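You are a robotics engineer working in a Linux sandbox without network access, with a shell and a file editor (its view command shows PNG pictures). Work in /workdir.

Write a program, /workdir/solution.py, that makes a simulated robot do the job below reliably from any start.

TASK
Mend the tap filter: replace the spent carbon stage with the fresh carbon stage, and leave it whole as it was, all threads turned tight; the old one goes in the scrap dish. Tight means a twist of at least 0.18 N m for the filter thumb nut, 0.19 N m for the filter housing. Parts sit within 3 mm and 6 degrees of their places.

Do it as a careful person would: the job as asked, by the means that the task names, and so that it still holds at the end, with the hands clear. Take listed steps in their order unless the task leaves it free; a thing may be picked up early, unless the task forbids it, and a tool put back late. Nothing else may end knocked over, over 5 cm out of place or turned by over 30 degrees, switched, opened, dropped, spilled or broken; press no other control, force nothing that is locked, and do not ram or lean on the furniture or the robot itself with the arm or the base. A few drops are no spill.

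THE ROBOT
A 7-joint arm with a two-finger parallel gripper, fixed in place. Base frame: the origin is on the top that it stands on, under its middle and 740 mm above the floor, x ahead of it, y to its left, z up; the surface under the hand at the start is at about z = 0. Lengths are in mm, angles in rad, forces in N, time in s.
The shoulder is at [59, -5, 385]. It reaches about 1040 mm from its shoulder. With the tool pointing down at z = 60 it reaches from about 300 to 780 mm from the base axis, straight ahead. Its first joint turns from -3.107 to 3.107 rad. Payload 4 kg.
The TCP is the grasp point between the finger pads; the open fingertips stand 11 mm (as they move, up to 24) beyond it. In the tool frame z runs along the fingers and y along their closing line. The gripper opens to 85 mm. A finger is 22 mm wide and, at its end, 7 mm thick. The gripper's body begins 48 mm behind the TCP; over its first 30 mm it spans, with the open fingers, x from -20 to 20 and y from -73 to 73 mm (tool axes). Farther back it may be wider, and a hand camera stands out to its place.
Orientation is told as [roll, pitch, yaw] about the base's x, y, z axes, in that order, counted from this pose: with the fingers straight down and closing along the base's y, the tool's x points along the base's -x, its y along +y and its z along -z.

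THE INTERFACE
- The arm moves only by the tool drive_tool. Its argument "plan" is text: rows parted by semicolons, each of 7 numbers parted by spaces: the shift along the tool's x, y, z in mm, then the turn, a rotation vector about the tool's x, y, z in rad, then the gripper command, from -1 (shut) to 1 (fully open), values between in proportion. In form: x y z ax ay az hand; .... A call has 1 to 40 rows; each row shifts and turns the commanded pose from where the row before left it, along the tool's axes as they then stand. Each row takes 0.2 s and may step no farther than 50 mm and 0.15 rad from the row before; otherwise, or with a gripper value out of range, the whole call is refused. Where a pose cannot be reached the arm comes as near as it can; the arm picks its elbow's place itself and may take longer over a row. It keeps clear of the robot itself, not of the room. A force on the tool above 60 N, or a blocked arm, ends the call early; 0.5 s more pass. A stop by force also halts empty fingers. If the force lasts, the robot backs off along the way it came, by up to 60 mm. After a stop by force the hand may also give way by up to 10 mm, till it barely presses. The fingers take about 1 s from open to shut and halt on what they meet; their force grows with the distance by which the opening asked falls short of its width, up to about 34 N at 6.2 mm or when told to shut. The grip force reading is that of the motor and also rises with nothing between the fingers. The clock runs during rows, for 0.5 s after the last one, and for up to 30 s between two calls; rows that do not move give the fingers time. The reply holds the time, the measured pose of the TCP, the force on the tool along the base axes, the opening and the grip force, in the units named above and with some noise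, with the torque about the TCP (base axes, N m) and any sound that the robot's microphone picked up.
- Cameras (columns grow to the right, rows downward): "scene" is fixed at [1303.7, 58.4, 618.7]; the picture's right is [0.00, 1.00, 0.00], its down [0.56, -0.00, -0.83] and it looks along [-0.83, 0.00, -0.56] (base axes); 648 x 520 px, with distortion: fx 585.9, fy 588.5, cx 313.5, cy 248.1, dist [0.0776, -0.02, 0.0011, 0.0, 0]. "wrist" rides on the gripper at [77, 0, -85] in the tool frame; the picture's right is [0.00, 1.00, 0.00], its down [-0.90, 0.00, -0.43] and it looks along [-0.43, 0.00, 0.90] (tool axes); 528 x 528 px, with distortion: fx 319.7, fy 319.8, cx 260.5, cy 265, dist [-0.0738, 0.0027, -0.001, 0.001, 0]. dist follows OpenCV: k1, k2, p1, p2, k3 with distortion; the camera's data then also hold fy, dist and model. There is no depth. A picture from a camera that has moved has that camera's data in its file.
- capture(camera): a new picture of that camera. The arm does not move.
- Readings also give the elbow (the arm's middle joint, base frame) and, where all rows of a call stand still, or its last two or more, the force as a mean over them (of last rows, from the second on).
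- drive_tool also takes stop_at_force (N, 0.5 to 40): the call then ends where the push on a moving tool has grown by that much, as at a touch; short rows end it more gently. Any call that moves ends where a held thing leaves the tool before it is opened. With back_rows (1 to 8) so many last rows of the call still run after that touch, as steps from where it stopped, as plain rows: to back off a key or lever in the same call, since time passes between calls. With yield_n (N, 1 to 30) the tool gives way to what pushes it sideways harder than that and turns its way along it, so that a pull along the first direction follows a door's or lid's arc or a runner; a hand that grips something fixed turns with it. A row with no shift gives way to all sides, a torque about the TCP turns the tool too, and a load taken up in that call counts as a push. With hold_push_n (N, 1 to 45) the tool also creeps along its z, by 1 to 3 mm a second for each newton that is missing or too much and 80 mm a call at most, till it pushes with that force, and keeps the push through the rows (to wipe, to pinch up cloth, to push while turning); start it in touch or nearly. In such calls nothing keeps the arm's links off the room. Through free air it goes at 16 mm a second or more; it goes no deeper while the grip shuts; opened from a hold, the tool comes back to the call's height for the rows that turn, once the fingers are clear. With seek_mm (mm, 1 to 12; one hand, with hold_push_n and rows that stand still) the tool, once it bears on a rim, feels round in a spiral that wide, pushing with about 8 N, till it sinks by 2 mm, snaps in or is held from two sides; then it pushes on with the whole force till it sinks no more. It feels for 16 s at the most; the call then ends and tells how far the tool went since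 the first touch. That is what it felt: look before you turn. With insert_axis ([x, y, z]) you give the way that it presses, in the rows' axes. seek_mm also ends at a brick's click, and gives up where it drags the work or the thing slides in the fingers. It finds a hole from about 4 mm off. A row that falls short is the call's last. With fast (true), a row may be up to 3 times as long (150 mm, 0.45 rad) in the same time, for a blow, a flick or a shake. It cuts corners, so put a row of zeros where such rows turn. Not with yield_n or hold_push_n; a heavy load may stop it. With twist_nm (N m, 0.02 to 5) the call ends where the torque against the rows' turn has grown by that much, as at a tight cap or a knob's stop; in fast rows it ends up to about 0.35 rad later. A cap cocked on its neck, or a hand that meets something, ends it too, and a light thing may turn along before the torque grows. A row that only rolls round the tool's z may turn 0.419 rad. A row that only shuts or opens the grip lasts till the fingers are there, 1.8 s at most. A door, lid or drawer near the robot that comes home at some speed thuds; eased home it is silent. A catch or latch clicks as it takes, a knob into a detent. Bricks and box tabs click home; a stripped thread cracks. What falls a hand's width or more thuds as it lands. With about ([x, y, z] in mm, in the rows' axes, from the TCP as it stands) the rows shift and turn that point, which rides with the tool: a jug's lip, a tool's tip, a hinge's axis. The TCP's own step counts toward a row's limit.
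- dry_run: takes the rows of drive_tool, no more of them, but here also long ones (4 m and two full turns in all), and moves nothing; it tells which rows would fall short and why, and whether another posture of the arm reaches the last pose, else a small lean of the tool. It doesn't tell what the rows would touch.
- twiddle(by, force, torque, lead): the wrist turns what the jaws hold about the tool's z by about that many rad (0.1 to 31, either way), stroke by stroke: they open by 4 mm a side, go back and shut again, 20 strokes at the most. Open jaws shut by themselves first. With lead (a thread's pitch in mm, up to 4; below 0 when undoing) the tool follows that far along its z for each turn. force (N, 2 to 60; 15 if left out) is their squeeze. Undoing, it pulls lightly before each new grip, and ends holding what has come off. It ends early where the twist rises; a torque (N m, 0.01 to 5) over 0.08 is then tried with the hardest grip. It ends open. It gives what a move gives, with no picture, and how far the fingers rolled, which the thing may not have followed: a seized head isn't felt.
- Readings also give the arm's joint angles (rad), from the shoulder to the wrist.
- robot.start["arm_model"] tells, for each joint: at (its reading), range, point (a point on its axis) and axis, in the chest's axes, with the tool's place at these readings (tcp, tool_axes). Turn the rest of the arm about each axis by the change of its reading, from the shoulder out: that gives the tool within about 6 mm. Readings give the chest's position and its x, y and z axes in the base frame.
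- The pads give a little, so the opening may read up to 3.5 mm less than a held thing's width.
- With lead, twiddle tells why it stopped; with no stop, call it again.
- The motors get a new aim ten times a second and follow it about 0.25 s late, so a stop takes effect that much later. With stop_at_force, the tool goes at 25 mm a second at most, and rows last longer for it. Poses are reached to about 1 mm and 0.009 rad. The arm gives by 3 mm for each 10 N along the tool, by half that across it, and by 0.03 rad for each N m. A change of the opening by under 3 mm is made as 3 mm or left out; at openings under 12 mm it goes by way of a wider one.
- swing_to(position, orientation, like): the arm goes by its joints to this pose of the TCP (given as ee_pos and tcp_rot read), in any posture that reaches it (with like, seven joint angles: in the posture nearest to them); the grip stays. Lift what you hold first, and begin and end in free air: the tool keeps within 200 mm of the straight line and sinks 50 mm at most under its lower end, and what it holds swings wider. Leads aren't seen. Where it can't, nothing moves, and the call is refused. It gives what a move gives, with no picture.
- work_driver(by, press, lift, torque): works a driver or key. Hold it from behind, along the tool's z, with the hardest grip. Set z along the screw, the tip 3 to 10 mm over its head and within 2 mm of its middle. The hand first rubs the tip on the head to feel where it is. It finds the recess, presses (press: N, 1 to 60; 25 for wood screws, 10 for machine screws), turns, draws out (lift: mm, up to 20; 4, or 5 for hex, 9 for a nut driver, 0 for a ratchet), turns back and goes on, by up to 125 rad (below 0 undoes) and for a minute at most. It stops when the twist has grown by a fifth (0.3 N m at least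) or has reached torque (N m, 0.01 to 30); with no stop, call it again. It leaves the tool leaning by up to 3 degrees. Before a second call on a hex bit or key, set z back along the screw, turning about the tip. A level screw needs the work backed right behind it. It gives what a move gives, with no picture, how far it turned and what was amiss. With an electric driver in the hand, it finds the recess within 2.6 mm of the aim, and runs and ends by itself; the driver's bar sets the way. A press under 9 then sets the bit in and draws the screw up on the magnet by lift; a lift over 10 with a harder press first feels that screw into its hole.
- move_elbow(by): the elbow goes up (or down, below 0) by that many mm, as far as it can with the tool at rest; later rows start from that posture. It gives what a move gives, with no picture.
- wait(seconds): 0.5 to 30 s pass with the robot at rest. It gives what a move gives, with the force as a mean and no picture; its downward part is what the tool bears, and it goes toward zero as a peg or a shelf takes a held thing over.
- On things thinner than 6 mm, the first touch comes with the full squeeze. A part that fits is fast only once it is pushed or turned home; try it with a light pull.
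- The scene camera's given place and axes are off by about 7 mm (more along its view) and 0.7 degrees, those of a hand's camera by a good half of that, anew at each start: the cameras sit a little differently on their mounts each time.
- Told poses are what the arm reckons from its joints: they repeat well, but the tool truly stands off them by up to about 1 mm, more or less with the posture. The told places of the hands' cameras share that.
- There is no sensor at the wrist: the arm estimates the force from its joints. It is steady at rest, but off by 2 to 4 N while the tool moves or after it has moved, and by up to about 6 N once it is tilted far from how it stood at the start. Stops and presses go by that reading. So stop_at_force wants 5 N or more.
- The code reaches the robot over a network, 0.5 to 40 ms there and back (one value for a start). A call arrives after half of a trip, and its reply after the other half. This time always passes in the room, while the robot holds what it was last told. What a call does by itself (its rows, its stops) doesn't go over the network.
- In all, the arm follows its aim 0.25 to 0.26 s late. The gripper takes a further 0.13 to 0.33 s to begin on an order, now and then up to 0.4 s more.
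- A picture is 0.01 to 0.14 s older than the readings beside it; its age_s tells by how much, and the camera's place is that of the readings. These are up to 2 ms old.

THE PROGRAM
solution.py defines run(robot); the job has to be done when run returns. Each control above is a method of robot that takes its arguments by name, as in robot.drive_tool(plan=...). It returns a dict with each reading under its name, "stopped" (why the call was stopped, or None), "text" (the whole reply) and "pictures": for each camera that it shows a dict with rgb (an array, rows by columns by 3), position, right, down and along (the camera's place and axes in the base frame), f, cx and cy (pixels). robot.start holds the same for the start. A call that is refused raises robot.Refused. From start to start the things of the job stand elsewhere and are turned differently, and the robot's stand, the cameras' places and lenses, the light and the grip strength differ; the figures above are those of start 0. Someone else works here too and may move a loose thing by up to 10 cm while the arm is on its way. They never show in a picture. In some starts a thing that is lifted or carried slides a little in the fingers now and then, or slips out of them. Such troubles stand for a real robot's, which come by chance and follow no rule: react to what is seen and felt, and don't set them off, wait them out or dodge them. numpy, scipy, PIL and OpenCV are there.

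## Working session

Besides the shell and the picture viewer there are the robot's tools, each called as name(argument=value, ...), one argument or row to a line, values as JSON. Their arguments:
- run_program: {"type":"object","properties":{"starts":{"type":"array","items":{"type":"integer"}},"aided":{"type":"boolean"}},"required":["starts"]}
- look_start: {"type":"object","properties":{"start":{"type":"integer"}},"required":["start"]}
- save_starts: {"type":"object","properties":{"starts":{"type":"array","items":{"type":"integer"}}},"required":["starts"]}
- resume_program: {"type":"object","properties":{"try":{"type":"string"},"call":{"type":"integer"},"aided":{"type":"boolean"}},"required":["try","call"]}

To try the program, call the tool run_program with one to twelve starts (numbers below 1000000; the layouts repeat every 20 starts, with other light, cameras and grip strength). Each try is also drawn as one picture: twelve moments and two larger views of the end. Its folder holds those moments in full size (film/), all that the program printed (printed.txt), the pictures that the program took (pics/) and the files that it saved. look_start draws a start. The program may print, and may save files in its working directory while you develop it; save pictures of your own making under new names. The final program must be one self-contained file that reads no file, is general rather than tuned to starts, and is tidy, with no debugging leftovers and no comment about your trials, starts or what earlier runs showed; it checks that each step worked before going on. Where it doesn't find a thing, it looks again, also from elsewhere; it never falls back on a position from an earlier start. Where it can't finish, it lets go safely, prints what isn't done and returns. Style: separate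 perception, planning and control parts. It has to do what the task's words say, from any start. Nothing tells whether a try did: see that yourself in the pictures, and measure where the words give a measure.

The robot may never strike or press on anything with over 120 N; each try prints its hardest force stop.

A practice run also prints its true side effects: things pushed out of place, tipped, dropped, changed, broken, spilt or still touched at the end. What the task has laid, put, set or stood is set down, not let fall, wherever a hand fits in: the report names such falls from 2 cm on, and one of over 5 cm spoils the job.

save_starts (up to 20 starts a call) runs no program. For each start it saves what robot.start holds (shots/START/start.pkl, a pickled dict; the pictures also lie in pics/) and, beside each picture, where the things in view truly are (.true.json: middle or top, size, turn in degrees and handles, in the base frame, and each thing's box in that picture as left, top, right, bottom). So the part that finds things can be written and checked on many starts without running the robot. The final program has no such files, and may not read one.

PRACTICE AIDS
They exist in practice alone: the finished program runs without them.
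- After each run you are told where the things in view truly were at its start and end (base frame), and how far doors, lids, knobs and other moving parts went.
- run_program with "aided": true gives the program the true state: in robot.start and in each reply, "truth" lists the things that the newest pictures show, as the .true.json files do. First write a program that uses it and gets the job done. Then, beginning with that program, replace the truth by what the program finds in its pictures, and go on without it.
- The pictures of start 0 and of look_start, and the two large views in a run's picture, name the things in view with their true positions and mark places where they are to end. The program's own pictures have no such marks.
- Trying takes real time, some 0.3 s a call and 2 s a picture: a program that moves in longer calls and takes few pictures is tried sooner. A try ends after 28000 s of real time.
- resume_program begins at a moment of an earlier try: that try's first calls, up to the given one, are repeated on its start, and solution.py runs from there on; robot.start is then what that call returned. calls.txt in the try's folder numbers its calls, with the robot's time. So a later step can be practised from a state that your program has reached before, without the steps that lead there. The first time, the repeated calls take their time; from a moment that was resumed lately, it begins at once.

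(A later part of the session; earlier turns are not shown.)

```bash
cd /workdir && cat dev/src/d_find.py
```

```text
CELL = 4.0
GRID_X, GRID_Y = np.meshgrid(np.arange(-500, 960, CELL), np.arange(-900, 900, CELL), indexing="ij")
GRID_RANGE = np.hypot(GRID_X - SHOULDER[0], GRID_Y)
WORK_ZONE = (GRID_RANGE > 170) & (GRID_RANGE < 900)


def cell_place(index, z=0.0):
    return np.array([GRID_X[tuple(index)], GRID_Y[tuple(index)], z])


def cell_of(points):
    index = np.rint((np.asarray(points)[..., :2] - (GRID_X[0, 0], GRID_Y[0, 0])) / CELL).astype(int)
    index = np.clip(index, 0, np.array(GRID_X.shape) - 1)
    return index[..., 0], index[..., 1]


def distance_from(place):
    return np.hypot(GRID_X - place[0], GRID_Y - place[1])


def blur(grid, width):
    return cv2.GaussianBlur(grid.astype(np.float32), (0, 0), width / CELL)


def from_above(view, z, *colours):
    """Maps of the level z: which cells the view shows, and which of them in each colour."""
    points = np.dstack([GRID_X, GRID_Y, np.full(GRID_X.shape, z)])
    shown = WORK_ZONE.copy()
    shown[shown] = view.shows(points[shown])
    maps = [shown]
    for colour in colours:
        maps.append(shown.copy())
        maps[-1][shown] = view.sees(colour, points[shown])
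    return maps


def colour_share(view, colour, points):
    points = points[view.shows(points)]
    return float(view.sees(colour, points).mean()) if len(points) >= 6 else 0.0


def likeness(view, part, fit):
    """How well both the outline and the colour agree with the part, from 0 to 1."""
    patch = fit.pose.to_world(circle(*part.patch, 24))
    return fit.support * min(1.0, colour_share(view, part.colour, patch) / 0.7)


def on_wood(view, place, radius):
    """Whether bare table surrounds the place, as it doesn't with a drawing on the leaflet."""
    around = np.vstack([circle(radius + extra, 0, 36) for extra in (20, 35, 50)])
    return colour_share(view, WOOD, around + at_height(place, 0)) > 0.3


def colour_spots(view, part, z, count=4):
    """The places on the level z where the part's colour gathers in a spot of about its size."""
    _, coloured = from_above(view, z, part.colour)
    size = min(part.shape.radius, 26)
    contrast = blur(coloured, 0.6 * size) - blur(coloured, 1.5 * size)
    peaks = np.argwhere((contrast == ndimage.maximum_filter(contrast, 7)) & (contrast > 0.15))
    peaks = sorted(peaks, key=lambda index: -contrast[tuple(index)])
    places = [cell_place(index, z) for index in peaks]
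    return [place for place in places if on_wood(view, place, part.shape.radius)][:count]


def fit_standing(view, part, pose, others=(), reaches=(8, 4, 2.5, 1.5, 1.5)):
    """Fit a part that keeps its height and its tilt; a lying one may also have turned."""
    spread = [5, 5, 0, 0, 0, 0.3 if pose.tilt > 0.3 else 0]
    return fit_shape([view], part.shape, pose, spread, others=others, reaches=reaches)


def sightings(view, part, may_lie=True):
    """Poses on the table in which the view may show the part, the likeliest first: (likeness, pose)."""
    patch_z = part.patch[1]
    guesses = [Frame.along(at_height(place, 0)) for place in colour_spots(view, part, patch_z)]
    if may_lie:
        centre_z = patch_z if part is HOUSING else part.shape.height / 2
        for place in colour_spots(view, part, part.shape.radius - 1, count=2):
            for axis in circle(1, 0, 16 if part is HOUSING else 10):
                guesses.append(Frame.along(place - centre_z * axis, axis))
    fits = [fit_standing(view, part, guess, reaches=(8, 4, 2, 1.5)) for guess in guesses]
    return sorted(((likeness(view, part, fit), fit.pose) for fit in fits), key=lambda item: -item[0])


def fit_foot(view, foot, others, reaches=(6, 3, 2, 1.5)):
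    return fit_shape([view], FOOT, foot, [5, 5, 0, 0, 0, 0], others=others, reaches=reaches)


def find_foot(view, foot):
    """The best fit of the foot within a hand's width of where it was."""
    shifts = [(x, y, 0) for x in range(-120, 121, 20) for y in range(-120, 121, 20) if math.hypot(x, y) < 125]
    fits = [fit_foot(view, foot.shifted(shift), [(CORE, foot.shifted(shift))], (14, 7, 3, 1.5)) for shift in shifts]
    return max(fits, key=lambda fit: fit.support)


def find_dish(views):
    """The dish's frame, x along its long side, or None."""
    shown, teal, wood = np.sum([from_above(view, DISH_RIM - 5, TEAL, WOOD) for view in views], axis=0)
    evidence = ((teal - wood) / np.maximum(shown, 1)).astype(np.float32)
    x, y = np.mgrid[-22:23, -22:23] * CELL
    best_score, best = 0.35, None
    for angle in np.arange(0, math.pi, math.radians(5)):
        along, across = x * math.cos(angle) + y * math.sin(angle), y * math.cos(angle) - x * math.sin(angle)
        inside = (np.abs(along) < DISH_HALF_SIZE[0]) & (np.abs(across) < DISH_HALF_SIZE[1])
        score = cv2.filter2D(evidence, -1, inside.astype(np.float32) / inside.sum())
        index = np.unravel_index(score.argmax(), score.shape)
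        if score[index] > best_score and on_wood(views[-1], cell_place(index), max(DISH_HALF_SIZE) + 10):
            best_score, best = score[index], Frame(cell_place(index), turn(angle * UP))
    return best


def find_spout(views, centre):
    """The foot's frame, turned so that its pipes lie on what stands out from the wood in the views."""
    pipes = np.vstack([dots_along(SPOUT, 4), dots_along(INLET, 3)])
    feet = [Frame(centre, turn(angle * UP)) for angle in np.arange(0, math.tau, math.radians(2))]
    points = np.array([foot.to_world(pipes) for foot in feet])
    total, count = np.zeros(points.shape[:2]), np.zeros(points.shape[:2])
    for view in views:
        grain = view.colour - cv2.medianBlur(view.colour, 5)
        grain = np.linalg.norm(view.colour - cv2.GaussianBlur(view.colour, (0, 0), 6) + grain, axis=-1)
        grain = cv2.GaussianBlur(np.minimum(grain, 0.2), (0, 0), 1.5)
        grain -= cv2.GaussianBlur(grain, (0, 0), 10)
        pixels = view.project(points).astype(np.float32)
        shown = view.shows(points)
        total += cv2.remap(grain, pixels[..., 0], pixels[..., 1], cv2.INTER_LINEAR) * shown
        count += shown
    return feet[int(np.argmax((total / np.maximum(count, 1)).mean(axis=1)))]


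def calibrate(views, pose):
    """Fit the closed filter and the hand camera's mounting error to views from all sides."""
    return fit_shape(views, CLOSED_FILTER.shape, pose, [5, 5, 0, 0, 0, 0],
                     mount_spread=[3, 3, 4, 0.008, 0.008, 0], reaches=(14, 10, 6, 4, 2.5, 1.5, 1.5))


def fit_on_axis(view, part, pose, others):
    """Fit the height of a part whose axis is known, as that of one on its thread is."""
    return fit_shape([view], part.shape, pose, [0, 1, 3, 0, 0, 0], axes=view.tool.axes, others=others,
                     reaches=(8, 4, 2.5, 1.5, 1.5))


def fit_held(view, part, hold):
    """The pose of a gripped part in the tool's frame, and whether it has slid from hold.

    A slide toward the camera hardly shows, so only a clear one is fitted in full.
    """
    def refit(guess, spread, reaches):
        return fit_shape([view], part.shape, view.tool.carry(guess), spread, axes=view.tool.axes, reaches=reaches)

    fit = refit(hold, [3, 1, 0, 0, 0, 0], (5, 2.5, 1.5, 1.5))
    if fit.support > 0.5 and np.linalg.norm(view.tool.to_local(fit.pose.origin) - hold.origin) < 1.2:
        return Fit(hold, fit.support, fit.mount), False
    guesses = [hold.turned([0, pitch, 0], np.array([0, 0, 12.0])).shifted([x, 0, z])
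               for x in (-4, 0, 4) for z in (0, 4, 9) for pitch in (-0.2, 0, 0.2)]
    fit = max((refit(guess, [2.5, 0.3, 2.5, 0, 0.08, 0], (8, 4, 2.5, 1.5)) for guess in guesses),
              key=lambda fit: fit.support)
    return Fit(view.tool.relate(fit.pose), fit.support, fit.mount), True
```

```bash
cd /workdir && cat dev/src/e_plan.py dev/src/f_arm.py
```

```text
# ----------------------------------------------------------------------------
# Planning
# ----------------------------------------------------------------------------

ROLL_LIMIT = 2.2
LEAN_LIMIT = 0.9
OVER_ROD = ROD_TOP + 18
CROSSING_LEVEL = 144


def bearing(place):
    return math.atan2(place[1] - SHOULDER[1], place[0] - SHOULDER[0])


def tool_pose(place, roll, lean=(0.0, 0.0, 0.0)):
    """The tool pointing down, but for the lean. At roll 0 the wrist joint is in the middle of its range."""
    yaw = roll + bearing(place) - math.pi
    return Frame(np.array(place, float), turn(lean) @ turn(yaw * UP) @ POINTING_DOWN)


def lean_of(tool):
    return Rotation.from_matrix(turn_between(-UP, tool.axis)).as_rotvec()


def roll_of(tool):
    x = turn(-lean_of(tool)) @ tool.axes[:, 0]
    return wrap(math.atan2(x[1], x[0]) - bearing(tool.origin))


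def in_reach(tool):
    wrist = tool.origin - WRIST_BEHIND_TCP * tool.axis
    return WRIST_REACH[0] < np.linalg.norm(wrist - SHOULDER) < WRIST_REACH[1] and apart(wrist, SHOULDER) > 190


def outward_lean(place):
    """The axis about which a tool at that place turns to point away from the robot."""
    return np.cross(heading(bearing(place)), UP)


def brought_in_reach(tool):
    """The same place, with the tool leaning outward or inward as far as that takes."""
    angles = sorted(0.02 * np.arange(-25, 40), key=abs)
    leaning = (tool.turned(angle * outward_lean(tool.origin), tool.origin) for angle in angles)
    return next((pose for pose in leaning if in_reach(pose)), tool)


def path_between(start, goal, step, turn_step=0.12):
    """Poses from start to goal, on an arc round the robot, so that the wrist never rolls through its end stop."""
    ends = np.array([[apart(tool.origin, SHOULDER), bearing(tool.origin), tool.origin[2], roll_of(tool), *lean_of(tool)]
                     for tool in (start, goal)])
    outward, around, upward, roll, *lean = ends[1] - ends[0]
    length = math.hypot(outward, around * ends[:, 0].max(), upward)
    sweep = abs(roll + around) + np.linalg.norm(lean)
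    count = max(1, math.ceil(length / step), math.ceil(sweep / turn_step))
    return [tool_pose(at_height(SHOULDER + row[0] * heading(row[1]), row[2]), row[3], row[4:])
            for row in np.linspace(*ends, count + 1)[1:]]


@lru_cache(maxsize=None)
def hand_points(gap):
    """Points on the surface of the hand, in the tool's frame."""
    points = []
    for low, high in (PALM_BOX, *WRIST_BOXES, *finger_boxes(gap)):
        ticks = [np.linspace(a, b, math.ceil((b - a) / (12 if b - a < 200 else 30)) + 1) for a, b in zip(low, high)]
        box = np.stack(np.meshgrid(*ticks), -1).reshape(-1, 3)
        points.append(box[(np.isclose(box, low) | np.isclose(box, high)).any(axis=1)])
    return np.vstack(points)


def columns_along(points, radius):
    """Upright columns (x, y, radius, top) that cover a tube through the points."""
    return [(x, y, radius, z + radius) for x, y, z in points]


class Bench:
    """What is known of the table and of where the things are."""

    def __init__(self):
        self.foot = None
        self.dish = None
        self.poses = {}
        self.blocked = []
        self.seen = np.zeros(GRID_X.shape, bool)
        self.wood = np.zeros(GRID_X.shape, bool)
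        self.table = np.zeros(GRID_X.shape, bool)
        self.terrain = np.zeros(GRID_X.shape)

    def seated(self, part):
        return Frame.along(at_height(self.foot.origin, part.seat))

    def on_rod(self, part):
        return part in self.poses and apart(self.poses[part].origin, self.foot.origin) < 10

    def move_foot(self, centre):
        shift = at_height(centre, 0) - self.foot.origin
        for part in [part for part in self.poses if self.on_rod(part)]:
            self.poses[part] = self.poses[part].shifted(shift)
        self.foot = self.foot.shifted(shift)

    def resting_places(self, part):
        """Poses, other than on the table, in which a part that was dropped may stand."""
        below = [pose.origin[2] + other.shape.height for other, pose in self.poses.items()
                 if self.on_rod(other) and other is not part]
        level = part.seat if part is HOUSING else max(below, default=MINERAL_TOP)
        rises = np.linspace(0, part.thread.rise(part.thread.turn), 4) if part.thread else [0.0]
        return [Frame.along(at_height(self.foot.origin, level + rise)) for rise in rises]

    def has_room(self, part, pose):
        """Whether the part could rest so on the table without cutting into the foot or another part."""
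        def middle(of, at):
            return at.to_world(of.shape.height / 2 * UP)

        taken = [(self.foot.origin, FOOT.radius)]
        taken += [(middle(other, at), other.shape.radius) for other, at in self.poses.items() if other is not part]
        return all(apart(middle(part, pose), place) > radius + 6 for place, radius in taken)

    def bodies(self, without=None):
        """The shapes that can hide something from a camera, each with its pose."""
        return [(CORE, self.foot)] + [(part.shape, pose) for part, pose in self.poses.items() if part is not without]

    def columns(self, without=None):
        """The things as upright columns: rows of x, y, radius, top."""
        x, y, _ = self.foot.origin
        columns = [(x, y, 64, 23), (x, y, 36, 32), (x, y, 24, MINERAL_TOP), (x, y, 5, ROD_TOP)]
        for pipe in (SPOUT, INLET):
            columns += columns_along(self.foot.to_world(dots_along(pipe, 9)), 6)
        if self.dish is not None:
            a, b = np.array(DISH_HALF_SIZE) - 5
            rim = [(a, b), (-a, b), (-a, -b), (a, -b), (a, b)]
            columns += columns_along(self.dish.to_world(dots_along([(*c, DISH_RIM - 5) for c in rim], 9)), 5)
        for part, pose in self.poses.items():
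            if part is not without:
                radius, height = part.shape.radius, part.shape.height
                if pose.tilt < 0.2:
                    columns.append((*pose.origin[:2], radius, pose.origin[2] + height))
                else:
                    columns += columns_along(dots_along(pose.to_world([0 * UP, height * UP]), 15), radius)
        return np.array(columns + [(x, y, 30, 30) for x, y, _ in self.blocked])

    def distance_to_things(self, without=None):
        distance = np.full(GRID_X.shape, np.inf)
        for x, y, radius, _ in self.columns(without):
            distance = np.minimum(distance, distance_from((x, y)) - radius)
        return distance

    def distance_to_edge(self):
        return CELL * ndimage.distance_transform_edt(self.table & WORK_ZONE)

    def map_table(self, views):
        """Extend the map of bare table. All else counts as a steep slope, like the leaflet's face."""
        for view in views:
            seen, wood = from_above(view, 0, WOOD)
            self.seen |= seen
            self.wood |= wood
        level = (blur(self.wood, 6) > 0.5) | (self.distance_to_things() < 15)
        if self.dish is not None:
            level |= distance_from(self.dish.origin) < 70
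        regions, _ = ndimage.label(ndimage.binary_closing(level, iterations=3))
        self.table |= regions == regions[cell_of(self.foot.origin)]
        self.terrain = np.minimum(1.7 * CELL * ndimage.distance_transform_edt(~self.table), 270)


class Obstacles:
    """Tells how near the hand comes to the things on the bench."""

    def __init__(self, bench, without=None):
        self.columns = bench.columns(without)
        self.terrain = bench.terrain

    def _aside(self, points):
        return np.hypot(points[:, :1] - self.columns[:, 0], points[:, 1:2] - self.columns[:, 1]) - self.columns[:, 2]

    def risk(self, points, floor):
        """Infinite if the points touch something or reach the floor level; else the smaller the better."""
        if points[:, 2].min() < floor + 1:
            return math.inf
        gaps = np.maximum(self._aside(points), points[:, 2:] - self.columns[:, 3]).min(axis=0)
        ground = self.terrain[cell_of(points)]
        slope_gap = np.min(0.5 * (points[:, 2] - ground), where=ground > 0, initial=100.0)
        if gaps.min() < 1:
            return math.inf
        return float(np.exp(-gaps / 10).sum() + 3 * math.exp(-slope_gap / 15))

    def rise_to_clear(self, points):
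        """How far the points have to rise to pass over everything with room to spare."""
        tops = np.where(self._aside(points) < 25, self.columns[:, 3], 0).max(axis=1)
        tops = np.maximum(tops, self.terrain[cell_of(points)]) + 18
        return float((np.maximum(tops, CROSSING_LEVEL) - points[:, 2]).max())


def plan_crossing(obstacles, start, goal, points):
    """Way points up, across and down to the goal for a hand and load that fill these points."""
    across = [start, *path_between(start, goal, 20)]
    level = max(tool.origin[2] + obstacles.rise_to_clear(tool.to_world(points)) for tool in across)
    tops = [tool.shifted(max(0.0, level - tool.origin[2]) * UP) for tool in (start, goal)]
    return [*map(brought_in_reach, tops), goal]


def pose_cost(obstacles, tool, gap, floor, roll):
    """How poor a pose is for the hand; roll is the wrist roll that is preferred."""
    lean = np.linalg.norm(lean_of(tool))
    if lean > LEAN_LIMIT or abs(roll_of(tool)) > ROLL_LIMIT or not in_reach(tool):
        return math.inf
    inward = max(0.0, -tool.axis @ heading(bearing(tool.origin)))
    return (obstacles.risk(tool.to_world(hand_points(round(gap))), floor)
            + 0.15 * (roll_of(tool) - roll) ** 2 + lean + 6 * inward ** 2)


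def best_of(options):
    """The option with the least cost, which is its first item; None if all are impossible."""
    best = min(options, key=lambda option: option[0], default=(math.inf,))
    return best if math.isfinite(best[0]) else None


def opening_for(grip):
    return grip.width + 19


def plan_grip(bench, part, roll=0.0):
    """(cost, tool pose, grip) for taking the part across its axis, as nearly end-on as can be."""
    obstacles, pose = Obstacles(bench, without=part), bench.poses[part]
    lying = pose.tilt > 0.8
    grip = part.side_grip if lying else part.end_grip
    level_line = unit(np.cross(UP, pose.axis)) if lying else pose.axes[:, 0]
    floor = pose.to_world(part.shape.corners())[:, 2].min()
    options = []
    for angle in (0, math.pi) if lying else np.arange(0, math.tau, math.tau / 24):
        closing = turn(angle * pose.axis) @ level_line
        for pitch in np.radians([0] if bench.on_rod(part) else [0, 12, -12, 25, -25, 45, -45, 60, -60, 90, -90]):
            z = turn(pitch * closing) @ -pose.axis
            tool = Frame(pose.to_world(grip.height * UP) - grip.depth * z,
                         np.column_stack([np.cross(closing, z), closing, z]))
            cost = pose_cost(obstacles, tool, opening_for(grip), floor, roll)
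            options.append((cost + 8 * abs(pitch), tool, grip))
    return best_of(options)


def resting(part, place, axes):
    """The pose in which the part, so turned, touches the level of the place with its lowest point."""
    pose = Frame(np.zeros(3), axes)
    centre = pose.to_world(part.shape.height / 2 * UP)
    lowest = pose.to_world(part.shape.corners())[:, 2].min()
    return pose.shifted(np.asarray(place) - at_height(centre, lowest))


def plan_set_down(bench, part, hold, place, gap, roll=0.0, slants=(0.0,)):
    """(cost, tool pose) that sets the held part on the place, upright or at one of these slants."""
    obstacles, options = Obstacles(bench, without=part), []
    easing = math.copysign(1.0, apart(place, SHOULDER) - 450) * outward_lean(place)
    for angle in np.arange(0, math.tau, math.tau / 24):
        upright = turn(angle * UP)
        lean = lean_of(Frame(np.zeros(3), upright @ hold.axes.T))
        for slant in slants:
            way = -unit(lean) if np.linalg.norm(lean) > 0.6 else easing
            tool = resting(part, place, turn(slant * way) @ upright).carry(hold.inverse())
            options.append((pose_cost(obstacles, tool, gap, place[2], roll) + 6 * slant, tool))
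    return best_of(options)


def plan_lay_down(bench, part, hold, place, gap):
    """(cost, tool pose) that lays the held part with its top toward the robot, handy for standing it up."""
    obstacles, options = Obstacles(bench, without=part), []
    for aside in np.arange(-1.2, 1.21, 0.3):
        axis = -heading(bearing(place) + aside)
        for spin in np.arange(0, math.tau, math.tau / 72):
            tool = resting(part, place, turn(spin * axis) @ turn_between(UP, axis)).carry(hold.inverse())
            if abs(tool.axes[2, 1]) < 0.05:
                options.append((pose_cost(obstacles, tool, gap, place[2], 0.0) + abs(aside), tool))
    return best_of(options)


def best_places(worth, count, spacing):
    """The cells of the highest worth, one after the other and that far apart."""
    worth = worth.copy()
    for _ in range(count):
        index = np.unravel_index(worth.argmax(), worth.shape)
        if np.isfinite(worth[index]):
            worth[distance_from(cell_place(index)) < spacing] = -np.inf
            yield cell_place(index)


def parking_places(bench, part):
    """Places on the bare table, best first: well clear of its edges and of the other things."""
    to_things = bench.distance_to_things(without=part)
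    if HOUSING in bench.poses and part is not HOUSING:
        to_things = np.minimum(to_things, distance_from(bench.poses[HOUSING].origin) - 70)
    room = np.minimum(np.minimum(bench.distance_to_edge(), to_things + 15), 150 if part is HOUSING else 100)
    worth = room - 0.12 * distance_from(bench.foot.origin) - 0.4 * np.maximum(np.abs(GRID_RANGE - 480) - 120, 0)
    worth[(room < part.shape.radius + 25) | (GRID_RANGE < 300) | (GRID_RANGE > 680)] = -np.inf
    return best_places(worth, 5, 50)


def vantage_places(bench, near):
    """Places around that one from which to look. They lie well within the table, which may end at a wall."""
    worth = -distance_from(near)
    worth[(worth > -170) | (bench.distance_to_edge() < 115) | (GRID_RANGE < 300) | (GRID_RANGE > 680)] = -np.inf
    return best_places(worth, 3, 200)


# ----------------------------------------------------------------------------
# Control
# ----------------------------------------------------------------------------

class Mishap(Exception):
    """A step did not go as planned."""


class Arm:
    """Moves the tool through given poses and keeps the newest readings."""

    MOST_ROWS = 40
    ROLL_STEP = 0.22    # faster rolls swing the elbow far out
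    STIFFNESS = 3.0     # N a millimetre along the tool, at the most

    def __init__(self, robot):
        self.robot = robot
        self.reading = robot.start
        self.aim = self.tool
        self.fingers = 1.0
        self.idle = np.zeros(2)     # what pull and twist read on average in free air

    @property
    def tool(self):
        rotation = Rotation.from_euler("xyz", self.reading["tcp_rot"]).as_matrix()
        return Frame(np.array(self.reading["ee_pos"], float), rotation @ POINTING_DOWN)

    @property
    def gap(self):
        return self.reading["finger_gap"]

    @property
    def pull(self):
        """Force with which the tool pulls upward."""
        return -self.reading["ft_force"][2] - self.idle[0]

    @property
    def twist(self):
        """Torque on the tool against a clockwise turn."""
        return self.reading["wrist_torque"][2] - self.idle[1]

    def follow(self, poses, **options):
        """Drive through the poses, one row each. True if a stop that was asked for ended the move."""
        for first in range(0, len(poses), self.MOST_ROWS):
            rows = []
            for pose in poses[first:first + self.MOST_ROWS]:
                step = self.aim.relate(pose)
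                rows.append((*step.origin, *Rotation.from_matrix(step.axes).as_rotvec(), self.fingers))
                self.aim = pose
            plan = "; ".join(" ".join(f"{value:.4f}" for value in row) for row in rows)
            self.reading = self.robot.drive_tool(plan=plan, **options)
            stopped = self.reading["stopped"]
            if stopped:
                self.aim = self.tool
                if "asked" in stopped:
                    return True
                raise Mishap(stopped)
        return False

    def move(self, goal, step=35.0):
        """A move through free air. What the arm then reads also tells where its aim truly lies."""
        if abs(self.reading["joint angles"][2]) > 0.8:
            self.reading = self.robot.move_elbow(by=400)
        self.follow(path_between(self.aim, goal, step))
        miss = self.aim.relate(self.tool)
        if np.linalg.norm(miss.origin) > 6:
            self.aim = self.tool
            raise Mishap("the arm fell short of its aim")
        self.idle += 0.1 * np.array([self.pull, self.twist])
        self.aim = self.aim.carry(Frame(miss.origin / 3, turn(Rotation.from_matrix(miss.axes).as_rotvec() / 3)))

    def feel(self, goal, step=2.5, force=6.0):
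        """Move gently toward the goal. True if the tool touched something on the way."""
        return self.follow(path_between(self.aim, goal, step), stop_at_force=force)

    def screw(self, angle, rise=0.0, step=ROLL_STEP, about=None, **options):
        """Turn anticlockwise, as seen from above, and rise: along the tool's own axis or that of a frame."""
        pivot, axis = (self.aim.origin, -self.aim.axis) if about is None else (about.origin, about.axis)
        shares = np.linspace(0, 1, max(1, math.ceil(abs(angle) / step)) + 1)[1:]
        return self.follow([self.aim.turned(share * angle * axis, pivot).shifted(share * rise * axis)
                            for share in shares], **options)

    def strain(self, pull):
        """Pull upward with that force, or push if it is below 0. False if what the tool holds gives way."""
        start = self.tool.origin[2]
        for _ in range(6):
            if abs(pull - self.pull) < 1.2:
                break
            self.follow([self.aim.shifted(np.clip((pull - self.pull) / self.STIFFNESS, -2.5, 2.5) * UP)] * 2)
            if abs(self.tool.origin[2] - start) > 3:
                return False
        return True

    def wind(self, pitch, twist):
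        """Screw in, stroke by stroke. Returns the angle turned and whether a resistance ended it; ends open."""
        self.reading = self.robot.twiddle(by=31.0, force=22.0, torque=twist, lead=pitch)
        angle, stopped = self.reading["fingers rolled"], bool(self.reading["stopped"])
        self.aim, self.fingers = self.tool, 2 * self.gap / WIDEST_GAP - 1
        self.unwind()
        return angle, stopped

    def unwind(self):
        """Roll the wrist away from its end stop, near which the tool's pose doesn't tell on which side that is."""
        self.screw(-0.5 * self.reading["joint angles"][6])

    def set_fingers(self, gap):
        self.fingers = min(2 * gap / WIDEST_GAP - 1, 1.0)
        self.follow([self.aim])

    def rest(self):
        self.reading = self.robot.wait(seconds=0.5)


class Eyes:
    """Takes pictures and keeps the hand camera's mounting error."""

    def __init__(self, robot, arm):
        self.robot, self.arm = robot, arm
        self.fixture = arm.tool.relate(camera_frame(robot.start["pictures"]["wrist"]))
        self.mount = np.zeros(6)

    def from_hand(self):
        self.arm.rest()
        picture = self.robot.capture(camera="wrist")["pictures"]["wrist"]
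        return View(picture, self.arm.tool.carry(self.fixture), self.mount, self.arm.tool, self.arm.gap)

    def from_outside(self):
        return View(self.robot.capture(camera="scene")["pictures"]["scene"])
```

```bash
cd /workdir && cat dev/src/g_job.py
```

```text
class Scout:
    """Carries the hand camera about and keeps the bench's record true."""

    LIKELY = 0.35
    SURE = 0.55

    def __init__(self, arm, eyes, bench):
        self.arm, self.eyes, self.bench = arm, eyes, bench

    def travel(self, goal, part=None, hold=None):
        """Go to the goal by way of a height that clears everything, also with a part in the hand."""
        if self.bench.foot is None:
            return self.arm.move(goal)
        points = hand_points(round(self.arm.gap))
        if part is not None:
            points = np.vstack([points, hold.to_world(part.shape.corners())])
        for pose in plan_crossing(Obstacles(self.bench, part), self.arm.aim, goal, points):
            if np.linalg.norm(pose.origin - self.arm.aim.origin) > 1 or pose is goal:
                self.arm.move(pose, 35.0 if part is None else 22.0)

    def look_down_on(self, place, height, roll=None):
        roll = np.clip(roll_of(self.arm.aim), -2, 2) if roll is None else roll
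        self.travel(brought_in_reach(tool_pose(at_height(place, height), roll)))
        return self.eyes.from_hand()

    def look_round(self, place, height):
        """Three views of the place from three sides."""
        side = math.copysign(2.0, roll_of(self.arm.aim))
        return [self.look_down_on(place, height, roll) for roll in (side, 0.0, -side)]

    def lookouts(self, near):
        """Ever more views in which to seek something that was last near that place."""
        yield self.look_down_on(near, 310)
        yield self.eyes.from_outside()
        for roll in (2.0, 0.0, -2.0):
            yield self.look_down_on(near, 330, roll)
        for place in vantage_places(self.bench, near):
            yield self.look_down_on(place, 350, 0.0)
            yield self.eyes.from_outside()

    def survey(self):
        """Find the filter, calibrate the hand camera on it, then find the other things."""
        self.bench.foot = None
        self.arm.set_fingers(WIDEST_GAP)
        self.arm.move(self.arm.aim.shifted(max(0.0, 345 - self.arm.aim.origin[2]) * UP))
        self.arm.unwind()
        views = self.find_filter()
        self.bench.poses = {part: self.bench.seated(part) for part in (SPENT, SEDIMENT, NUT, HOUSING)}
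        self.bench.map_table(views)
        self.search(FRESH, self.bench.foot.origin, [self.eyes.from_outside(), *views])
        self.search_dish(self.bench.foot.origin, [self.eyes.from_outside(), *views])

    def find_filter(self):
        for view in chain([self.eyes.from_outside()], self.lookouts(self.arm.aim.origin)):
            for score, rough in sightings(view, CLOSED_FILTER, may_lie=False)[:2]:
                views = self.study_filter(rough.origin) if score > 0.3 else None
                if views:
                    return views
        raise Mishap("the filter is nowhere to be seen")

    def study_filter(self, place):
        """Measure the filter and the camera's mounting. Returns the views taken, or None if it isn't there."""
        view = self.look_down_on(place, 330)
        seen = sightings(view, CLOSED_FILTER, may_lie=False)
        if not seen or seen[0][0] < 0.25:
            return None
        high = self.look_round(seen[0][1].origin, 300)
        rough = calibrate(high, seen[0][1])
        if rough.support < 0.6:
            return None
        views = high + self.look_round(rough.pose.origin, 185)
        fit = calibrate(views, rough.pose)
        if fit.support < 0.7:
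            return None
        self.eyes.mount[:] = fit.mount
        self.bench.foot = find_spout(views, fit.pose.origin)
        return views

    def track_foot(self, view, also_hidden_by=()):
        """Correct the foot's place from a close view. False if the view doesn't show it there."""
        fit = fit_foot(view, self.bench.foot, [*self.bench.bodies(), *also_hidden_by])
        if fit.support > 0.4:
            self.bench.move_foot(fit.pose.origin)
        return fit.support > 0.4

    def search_foot(self):
        for view in self.lookouts(self.bench.foot.origin):
            if view.tool is not None:
                fit = find_foot(view, self.bench.foot)
                if fit.support > 0.4:
                    self.bench.move_foot(fit.pose.origin)
                    views = self.look_round(fit.pose.origin, 280)
                    self.bench.foot = find_spout(views, self.bench.foot.origin)
                    self.bench.map_table(views)
                    return
        raise Mishap("the filter's foot is nowhere to be seen")

    def locate(self, part, view):
        """Fit the part about the place where it is thought to rest."""
        pose, others = self.bench.poses[part], self.bench.bodies(without=part)
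        if part.thread is not None and self.bench.on_rod(part):
            return fit_on_axis(view, part, Frame.along(at_height(self.bench.foot.origin, pose.origin[2])), others)
        return fit_standing(view, part, pose, others)

    def track(self, part, view):
        """Correct the part's pose from a close view. False if the view doesn't show it there."""
        if self.bench.on_rod(part) and not self.track_foot(view):
            self.search_foot()
            raise Mishap("the filter has been moved")
        fit = self.locate(part, view)
        found = likeness(view, part, fit) > self.LIKELY
        if found:
            self.bench.poses[part] = fit.pose
        return found

    def candidates(self, part, view):
        """(likeness, pose) for the places where the part may have come to rest, the likeliest first."""
        found = [(score, pose) for score, pose in sightings(view, part) if self.bench.has_room(part, pose)]
        for guess in self.bench.resting_places(part):
            if view.shows(guess.origin[None])[0]:
                fit = fit_standing(view, part, guess, self.bench.bodies(without=part))
                found.append((likeness(view, part, fit), fit.pose))
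        return sorted(found, key=lambda item: -item[0])

    def search(self, part, near, views=()):
        """Seek the part in ever more views, and make sure of what they suggest from close by."""
        self.bench.poses.pop(part, None)
        tried = []
        for view in chain(views, self.lookouts(near)):
            for score, rough in self.candidates(part, view):
                if score > self.LIKELY and all(apart(rough.origin, place) > 40 for place in tried[-4:]):
                    tried.append(rough.origin)
                    if self.confirm(part, rough):
                        return
        raise Mishap(f"the {part.name} is nowhere to be seen")

    def confirm(self, part, rough):
        middle = rough.to_world(part.shape.height / 2 * UP)
        if self.bench.terrain[cell_of(middle)] > 60 and self.bench.seen[cell_of(middle)]:
            return False
        view = self.look_down_on(middle, middle[2] + 180)
        self.bench.map_table([view])
        found = self.candidates(part, view)
        if not found or found[0][0] < self.SURE or apart(found[0][1].origin, middle) > 150:
            return False
        self.bench.poses[part] = found[0][1]
        self.bench.map_table([])
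        return True

    def search_dish(self, near, views=()):
        for view in chain(views, self.lookouts(near)):
            rough = find_dish([view])
            if rough is not None:
                close = self.look_down_on(rough.origin, 230)
                dish = find_dish([close])
                if dish is not None:
                    self.bench.dish = dish
                    self.bench.map_table([close])
                    return
        raise Mishap("the scrap dish is nowhere to be seen")


class Worker:
    """Handles the parts: grips, carries, sets down and screws, and checks each of these."""

    ATTEMPTS = 7
    HOVER = 50
    SWEEP = 1.7         # the wrist rolls this far to either side in a stroke
    LIGHT, FIRM = 5.5, 8.5      # forces along a thread; the loose filter weighs about twice as much
    TIGHT = 0.25

    def __init__(self, robot):
        self.arm = Arm(robot)
        self.eyes = Eyes(robot, self.arm)
        self.bench = Bench()
        self.scout = Scout(self.arm, self.eyes, self.bench)
        self.held = None
        self.hold = None        # the held part's pose in the tool's frame
        self.grip = None

    # Steps of the job

    def survey(self):
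        for _ in range(2):
            try:
                return self.scout.survey()
            except Mishap as mishap:
                print(f"Survey: {mishap}.")
        raise Mishap("the things of the job were not all found")

    def persist(self, part, *steps):
        """Do the steps; after a mishap, free the hand and begin them again."""
        for _ in range(self.ATTEMPTS):
            try:
                for step in steps:
                    step()
                return
            except Mishap as mishap:
                print(f"{part.name.capitalize()}: {mishap}.")
                self.let_go()
        raise Mishap(f"too many mishaps with the {part.name}")

    def bring(self, part, deliver):
        self.persist(part, partial(self.pick, part), deliver)

    def screw_on(self, part):
        self.bring(part, self.start_thread)
        self.persist(part, partial(self.tighten, part))

    def withdraw(self):
        self.scout.travel(brought_in_reach(tool_pose(at_height(self.arm.aim.origin, 320), 0.0)))

    def let_go(self):
        """Leave the hand empty and in free air. What it still holds is set down."""
        if self.held is not None and self.held not in self.bench.poses and self.is_holding():
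            try:
                return self.put_aside()
            except Mishap:
                self.lower_and_open()
        self.held = None
        with suppress(Mishap):
            self.arm.set_fingers(max(self.arm.gap, 50) + 12)
            self.arm.move(brought_in_reach(self.arm.aim.shifted(max(0.0, 200 - self.arm.aim.origin[2]) * UP)), 15.0)

    def lower_and_open(self):
        with suppress(Mishap):
            if self.is_holding():
                self.arm.feel(Frame(at_height(self.arm.aim.origin, 20), self.arm.aim.axes), 4.0)

    # Taking

    def is_holding(self):
        self.arm.rest()
        return self.arm.fingers == -1 and abs(self.arm.gap - self.grip.width) < 5

    def pick(self, part):
        """Grip the part end-on and free it. One that can't be gripped so is first stood up elsewhere."""
        for _ in range(4):
            self.take(part)
            if self.bench.on_rod(part):
                if part.thread is not None:
                    self.unscrew()
                self.lift_off_rod()
            del self.bench.poses[part]
            if self.hold.axis[2] < -0.995:
                return
            self.put_aside()
        raise Mishap("it does not come to stand upright")

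    def hover_over(self, part):
        """Bring the open fingers over the part as it is seen now. Returns the pose in which to shut them."""
        for _ in range(5):
            expected = self.bench.poses[part]
            on_rod = self.bench.on_rod(part)
            plan = plan_grip(self.bench, part, -self.SWEEP if on_rod and part.thread else 0.0)
            if plan is None:
                self.scout.search(part, expected.origin)
                continue
            _, goal, self.grip = plan
            hover = max(self.HOVER, 160 - goal.origin[2] if on_rod else 0) * UP
            self.arm.set_fingers(opening_for(self.grip))
            self.scout.travel(brought_in_reach(goal.shifted(hover)))
            if not self.scout.track(part, self.eyes.from_hand()):
                self.scout.search(part, self.bench.poses[part].origin)
            elif apart(self.bench.poses[part].origin, expected.origin) < 10:
                goal = self.bench.poses[part].carry(expected.relate(goal))
                self.arm.move(goal.shifted(self.HOVER * UP))
                return goal
        raise Mishap("the fingers find no way to it")

    def take(self, part):
        if part not in self.bench.poses:
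            self.scout.search(part, self.arm.aim.origin)
        goal = self.hover_over(part)
        if self.arm.feel(goal, 5.0, 9.0):
            raise Mishap("the hand met something on its way down")
        fit = self.scout.locate(part, self.eyes.from_hand())
        if fit.support < 0.35 or apart(fit.pose.origin, self.bench.poses[part].origin) > 4:
            raise Mishap("it has been moved")
        self.held = part
        self.shut_fingers()

    def shut_fingers(self):
        """Grip the resting part and see how it then sits in the hand."""
        self.arm.set_fingers(0)
        if not self.is_holding():
            raise Mishap("the fingers missed it")
        part, view = self.held, self.eyes.from_hand()
        fit = fit_standing(view, part, self.bench.poses[part], self.bench.bodies(without=part), (6, 4, 2.5, 1.5, 1.5))
        self.hold = view.tool.relate(fit.pose)

    def lift_off_rod(self):
        bottom = self.arm.aim.carry(self.hold).origin[2]
        self.arm.move(brought_in_reach(self.arm.aim.shifted((OVER_ROD - bottom) * UP)), 10.0)

    def has_slid(self, view):
        """Whether the part has moved in the fingers. If so, the hold is set right."""
        fit, slid = fit_held(view, self.held, self.hold)
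        if fit.support > 0.4:
            self.hold = fit.pose
        return slid

    # Threads

    def regrip(self, roll):
        """Open, roll the wrist round the rod's axis and shut again on the part as it is seen."""
        part = self.held
        self.arm.set_fingers(self.grip.width + 14)
        self.arm.screw(roll - roll_of(self.arm.aim))
        if not self.scout.track(part, self.eyes.from_hand()):
            raise Mishap("it is not seen on its thread")
        self.hold = Frame((self.grip.height + self.grip.depth) * UP, POINTING_DOWN)
        self.arm.move(tool_pose(self.bench.poses[part].origin + self.hold.origin, roll))
        self.arm.set_fingers(0)
        if not self.is_holding():
            raise Mishap("the fingers missed it")

    def note_pose(self):
        """Record the gripped part as being on the rod, at the height at which the hand has it."""
        height = self.arm.tool.carry(self.hold).origin[2]
        self.bench.poses[self.held] = Frame.along(at_height(self.bench.foot.origin, height))

    def is_seated(self, part):
        return self.bench.on_rod(part) and abs(self.bench.poses[part].origin[2] - part.seat) < 2

    def unscrew(self):
        """Loosen under a push, which steadies the foot; undo under a pull, without which the thread won't let go."""
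        thread, turned = self.held.thread, 0.0
        if self.is_seated(self.held):
            self.arm.strain(-self.LIGHT)
            self.arm.screw(0.9, thread.rise(0.9), 0.07)
        while turned < 1.3 * thread.turn + 4:
            before = roll_of(self.arm.aim)
            if not self.arm.strain(self.LIGHT):
                return
            self.arm.screw(self.SWEEP - before, thread.rise(self.SWEEP - before), twist_nm=0.35)
            turned += max(roll_of(self.arm.aim) - before, 0.5)
            if not self.arm.strain(self.FIRM):
                return
            self.note_pose()
            self.regrip(-self.SWEEP)
        raise Mishap("it does not come off its thread")

    def thread_takes(self):
        """Turn the part on by one stroke under a light push. True if it then withstands a pull."""
        part, angle = self.held, roll_of(self.arm.aim) + self.SWEEP
        self.note_pose()
        self.arm.strain(-self.LIGHT)
        self.arm.screw(-angle, -part.thread.rise(angle), 0.14, about=self.arm.aim.carry(self.hold))
        self.note_pose()
        if self.arm.strain(self.FIRM):
            return True
        del self.bench.poses[part]
        return False

    def tighten(self, part):
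        """Screw the part home. It is tight when it is seen down and has twice stood the twist."""
        if self.held is None:
            self.take(part)
        self.regrip(self.SWEEP)
        stops = 0
        for _ in range(8):
            angle, stopped = self.arm.wind(part.thread.pitch, self.TIGHT)
            height = max(self.bench.poses[part].origin[2] - part.thread.rise(angle), part.seat)
            self.bench.poses[part] = Frame.along(at_height(self.bench.foot.origin, height))
            self.regrip(self.SWEEP)
            if stopped and self.is_seated(part):
                stops += 1
                if self.bears_twist() or stops > 1:
                    return self.leave_seated()
        raise Mishap("it does not turn tight")

    def bears_twist(self):
        """Push, and turn on in small steps. True once the mean of several readings is well above tight."""
        self.arm.strain(-self.FIRM)
        twists = []
        for _ in range(10):
            self.arm.screw(-0.03)
            twists.append(self.arm.twist)
            if len(twists) >= 4 and np.mean(twists[-4:]) > self.TIGHT + 0.05:
                return True
        return np.mean(twists[3:]) > self.TIGHT - 0.05

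    # Putting down

    def lower_onto(self, goal, slack):
        """Lower the held part toward the goal. True if it comes to rest less than slack above it."""
        near = goal.shifted(12 * UP)
        if self.arm.aim.origin[2] > near.origin[2] and self.arm.feel(near, 4.0, 7.0):
            return False
        touched = self.arm.feel(goal.shifted(-6 * UP), 2.0)
        above = self.arm.tool.origin[2] - goal.origin[2]
        return above < slack and (touched or above > -3)

    def release(self, pose=None):
        """Open, rise and see that the part rests where it was put."""
        part = self.held
        self.bench.poses[part] = pose or self.arm.tool.carry(self.hold)
        self.arm.set_fingers(self.grip.width + 13)
        self.held = None
        self.arm.move(self.arm.aim.shifted(self.HOVER * UP), 12.0)
        return self.scout.track(part, self.eyes.from_hand())

    def put_aside(self):
        """Set the held part down on the bare table, upright if the grip allows."""
        part, gap = self.held, self.grip.width + 13
        for place in parking_places(self.bench, part):
            slants = (0.0,) if part is HOUSING else (0.0, 0.2, 0.45, 0.7)
            plan = plan_set_down(self.bench, part, self.hold, place, gap, slants=slants)
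            pose = Frame.along(place)
            if plan is None and self.hold.axis[2] > -0.5:
                plan, pose = plan_lay_down(self.bench, part, self.hold, place, gap), None
            if plan is None:
                continue
            self.scout.travel(plan[1].shifted(25 * UP), part, self.hold)
            before = self.hold
            slid = self.has_slid(self.eyes.from_hand())
            goal = plan[1].carry(before).carry(self.hold.inverse())
            if self.lower_onto(goal, 10 if slid else 5):
                if not self.release(pose):
                    self.scout.search(part, place)
                return
            self.bench.blocked.append(place)
        raise Mishap("there is no free place to set it down")

    def put_in_dish(self):
        part, gap = self.held, self.grip.width + 13
        for _ in range(3):
            dish = self.bench.dish
            places = [dish.to_world([x, y, DISH_FLOOR]) for x in (0, -14, 14) for y in (0, -8, 8)]
            plans = [plan_set_down(self.bench, part, self.hold, place, gap, slants=(0, 0.1, 0.2, 0.3, 0.45))
                     for place in places]
            plan = best_of([(plan[0] + 0.05 * apart(place, dish.origin), plan[1], place)
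                            for plan, place in zip(plans, places) if plan])
            if plan is None:
                raise Mishap("the hand finds no way into the dish")
            _, goal, place = plan
            self.scout.travel(brought_in_reach(goal.shifted(110 * UP)), part, self.hold)
            view, before = self.eyes.from_hand(), self.hold
            self.has_slid(view)
            goal = goal.carry(before).carry(self.hold.inverse())
            if colour_share(view, TEAL, dish.to_world(circle(45, 15, 40))) > 0.6:
                self.arm.move(goal.shifted(40 * UP), 15.0)
                if not self.lower_onto(goal, 8):
                    raise Mishap("it met something above the dish's floor")
                if not self.release(Frame.along(place)):
                    raise Mishap("it is not seen in the dish")
                return
            self.put_aside()
            self.scout.search_dish(dish.origin)
            self.pick(part)
        raise Mishap("the dish keeps being moved")

    def hover_over_rod(self, rest):
        """Hold the part over the rod's tip and measure both. Returns the tool's pose with the part at rest."""
        part = self.held
        plan = plan_set_down(self.bench, part, self.hold, at_height(self.bench.foot.origin, rest),
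                             self.grip.width + 13, self.SWEEP if part.thread else 0.0)
        if plan is None:
            raise Mishap("the hand finds no way to the rod")
        self.scout.travel(plan[1].shifted((OVER_ROD - rest) * UP), part, self.hold)
        view, planned = self.eyes.from_hand(), self.bench.foot.origin
        if self.has_slid(view):
            raise Mishap("it has slid in the fingers")
        if not self.scout.track_foot(view, [(part.shape, view.tool.carry(self.hold))]):
            self.put_aside()
            self.scout.search_foot()
            raise Mishap("the filter has been moved")
        return plan[1].shifted(self.bench.foot.origin - planned)

    def slide_down_rod(self, goal, slack):
        """Lower the part to the goal. Where it catches, the rod's chamfers are given time to guide it."""
        self.arm.move(Frame(at_height(goal.origin, self.arm.aim.origin[2]), goal.axes))
        caught_at = math.inf
        while not self.lower_onto(goal, slack):
            if self.arm.tool.origin[2] > caught_at - 0.4 or self.arm.tool.origin[2] < goal.origin[2]:
                return False
            caught_at = self.arm.tool.origin[2]
            goal = Frame(at_height(self.arm.aim.origin, goal.origin[2]), goal.axes)
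        return True

    def put_on_rod(self, is_on=lambda: True):
        """Slide the held part down the rod, as far as it goes without turning."""
        part, thread = self.held, self.held.thread
        rest = part.seat + (thread.rise(thread.turn) if thread else 0)
        for offset in (np.zeros(3), np.zeros(3), *circle(1.3, 0, 5), *circle(2.5, 0, 7)):
            goal = self.hover_over_rod(rest).shifted(offset)
            if self.slide_down_rod(goal, 2.3 if part is NUT else 4) and is_on():
                return
            self.lift_off_rod()
        raise Mishap("it does not go onto the rod")

    def stack(self):
        self.put_on_rod()
        self.leave_seated()

    def start_thread(self):
        self.put_on_rod(self.thread_takes)

    def leave_seated(self):
        part = self.held
        if not self.release(self.bench.seated(part)) or not self.is_seated(part):
            raise Mishap("it is not seen in its place")


# ----------------------------------------------------------------------------
# The job
# ----------------------------------------------------------------------------

def run(robot):
    worker = Worker(robot)
    steps = [("find the filter, the fresh stage and the dish", worker.survey),
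             ("take off the housing", partial(worker.bring, HOUSING, worker.put_aside)),
             ("take off the thumb nut", partial(worker.bring, NUT, worker.put_aside)),
             ("take off the sediment stage", partial(worker.bring, SEDIMENT, worker.put_aside)),
             ("put the spent stage in the dish", partial(worker.bring, SPENT, worker.put_in_dish)),
             ("put the fresh stage in", partial(worker.bring, FRESH, worker.stack)),
             ("put the sediment stage back", partial(worker.bring, SEDIMENT, worker.stack)),
             ("screw the thumb nut tight", partial(worker.screw_on, NUT)),
             ("screw the housing tight", partial(worker.screw_on, HOUSING)),
             ("take the hand away", worker.withdraw)]
    for done, (_, step) in enumerate(steps):
        try:
            step()
        except (Mishap, robot.Refused) as trouble:
            print(f"Stopped: {trouble}.")
            print("Not done: " + "; ".join(name for name, _ in steps[done:]) + ".")
            with suppress(Mishap, robot.Refused):
                worker.let_go()
            return
    print("The filter is mended.")
```

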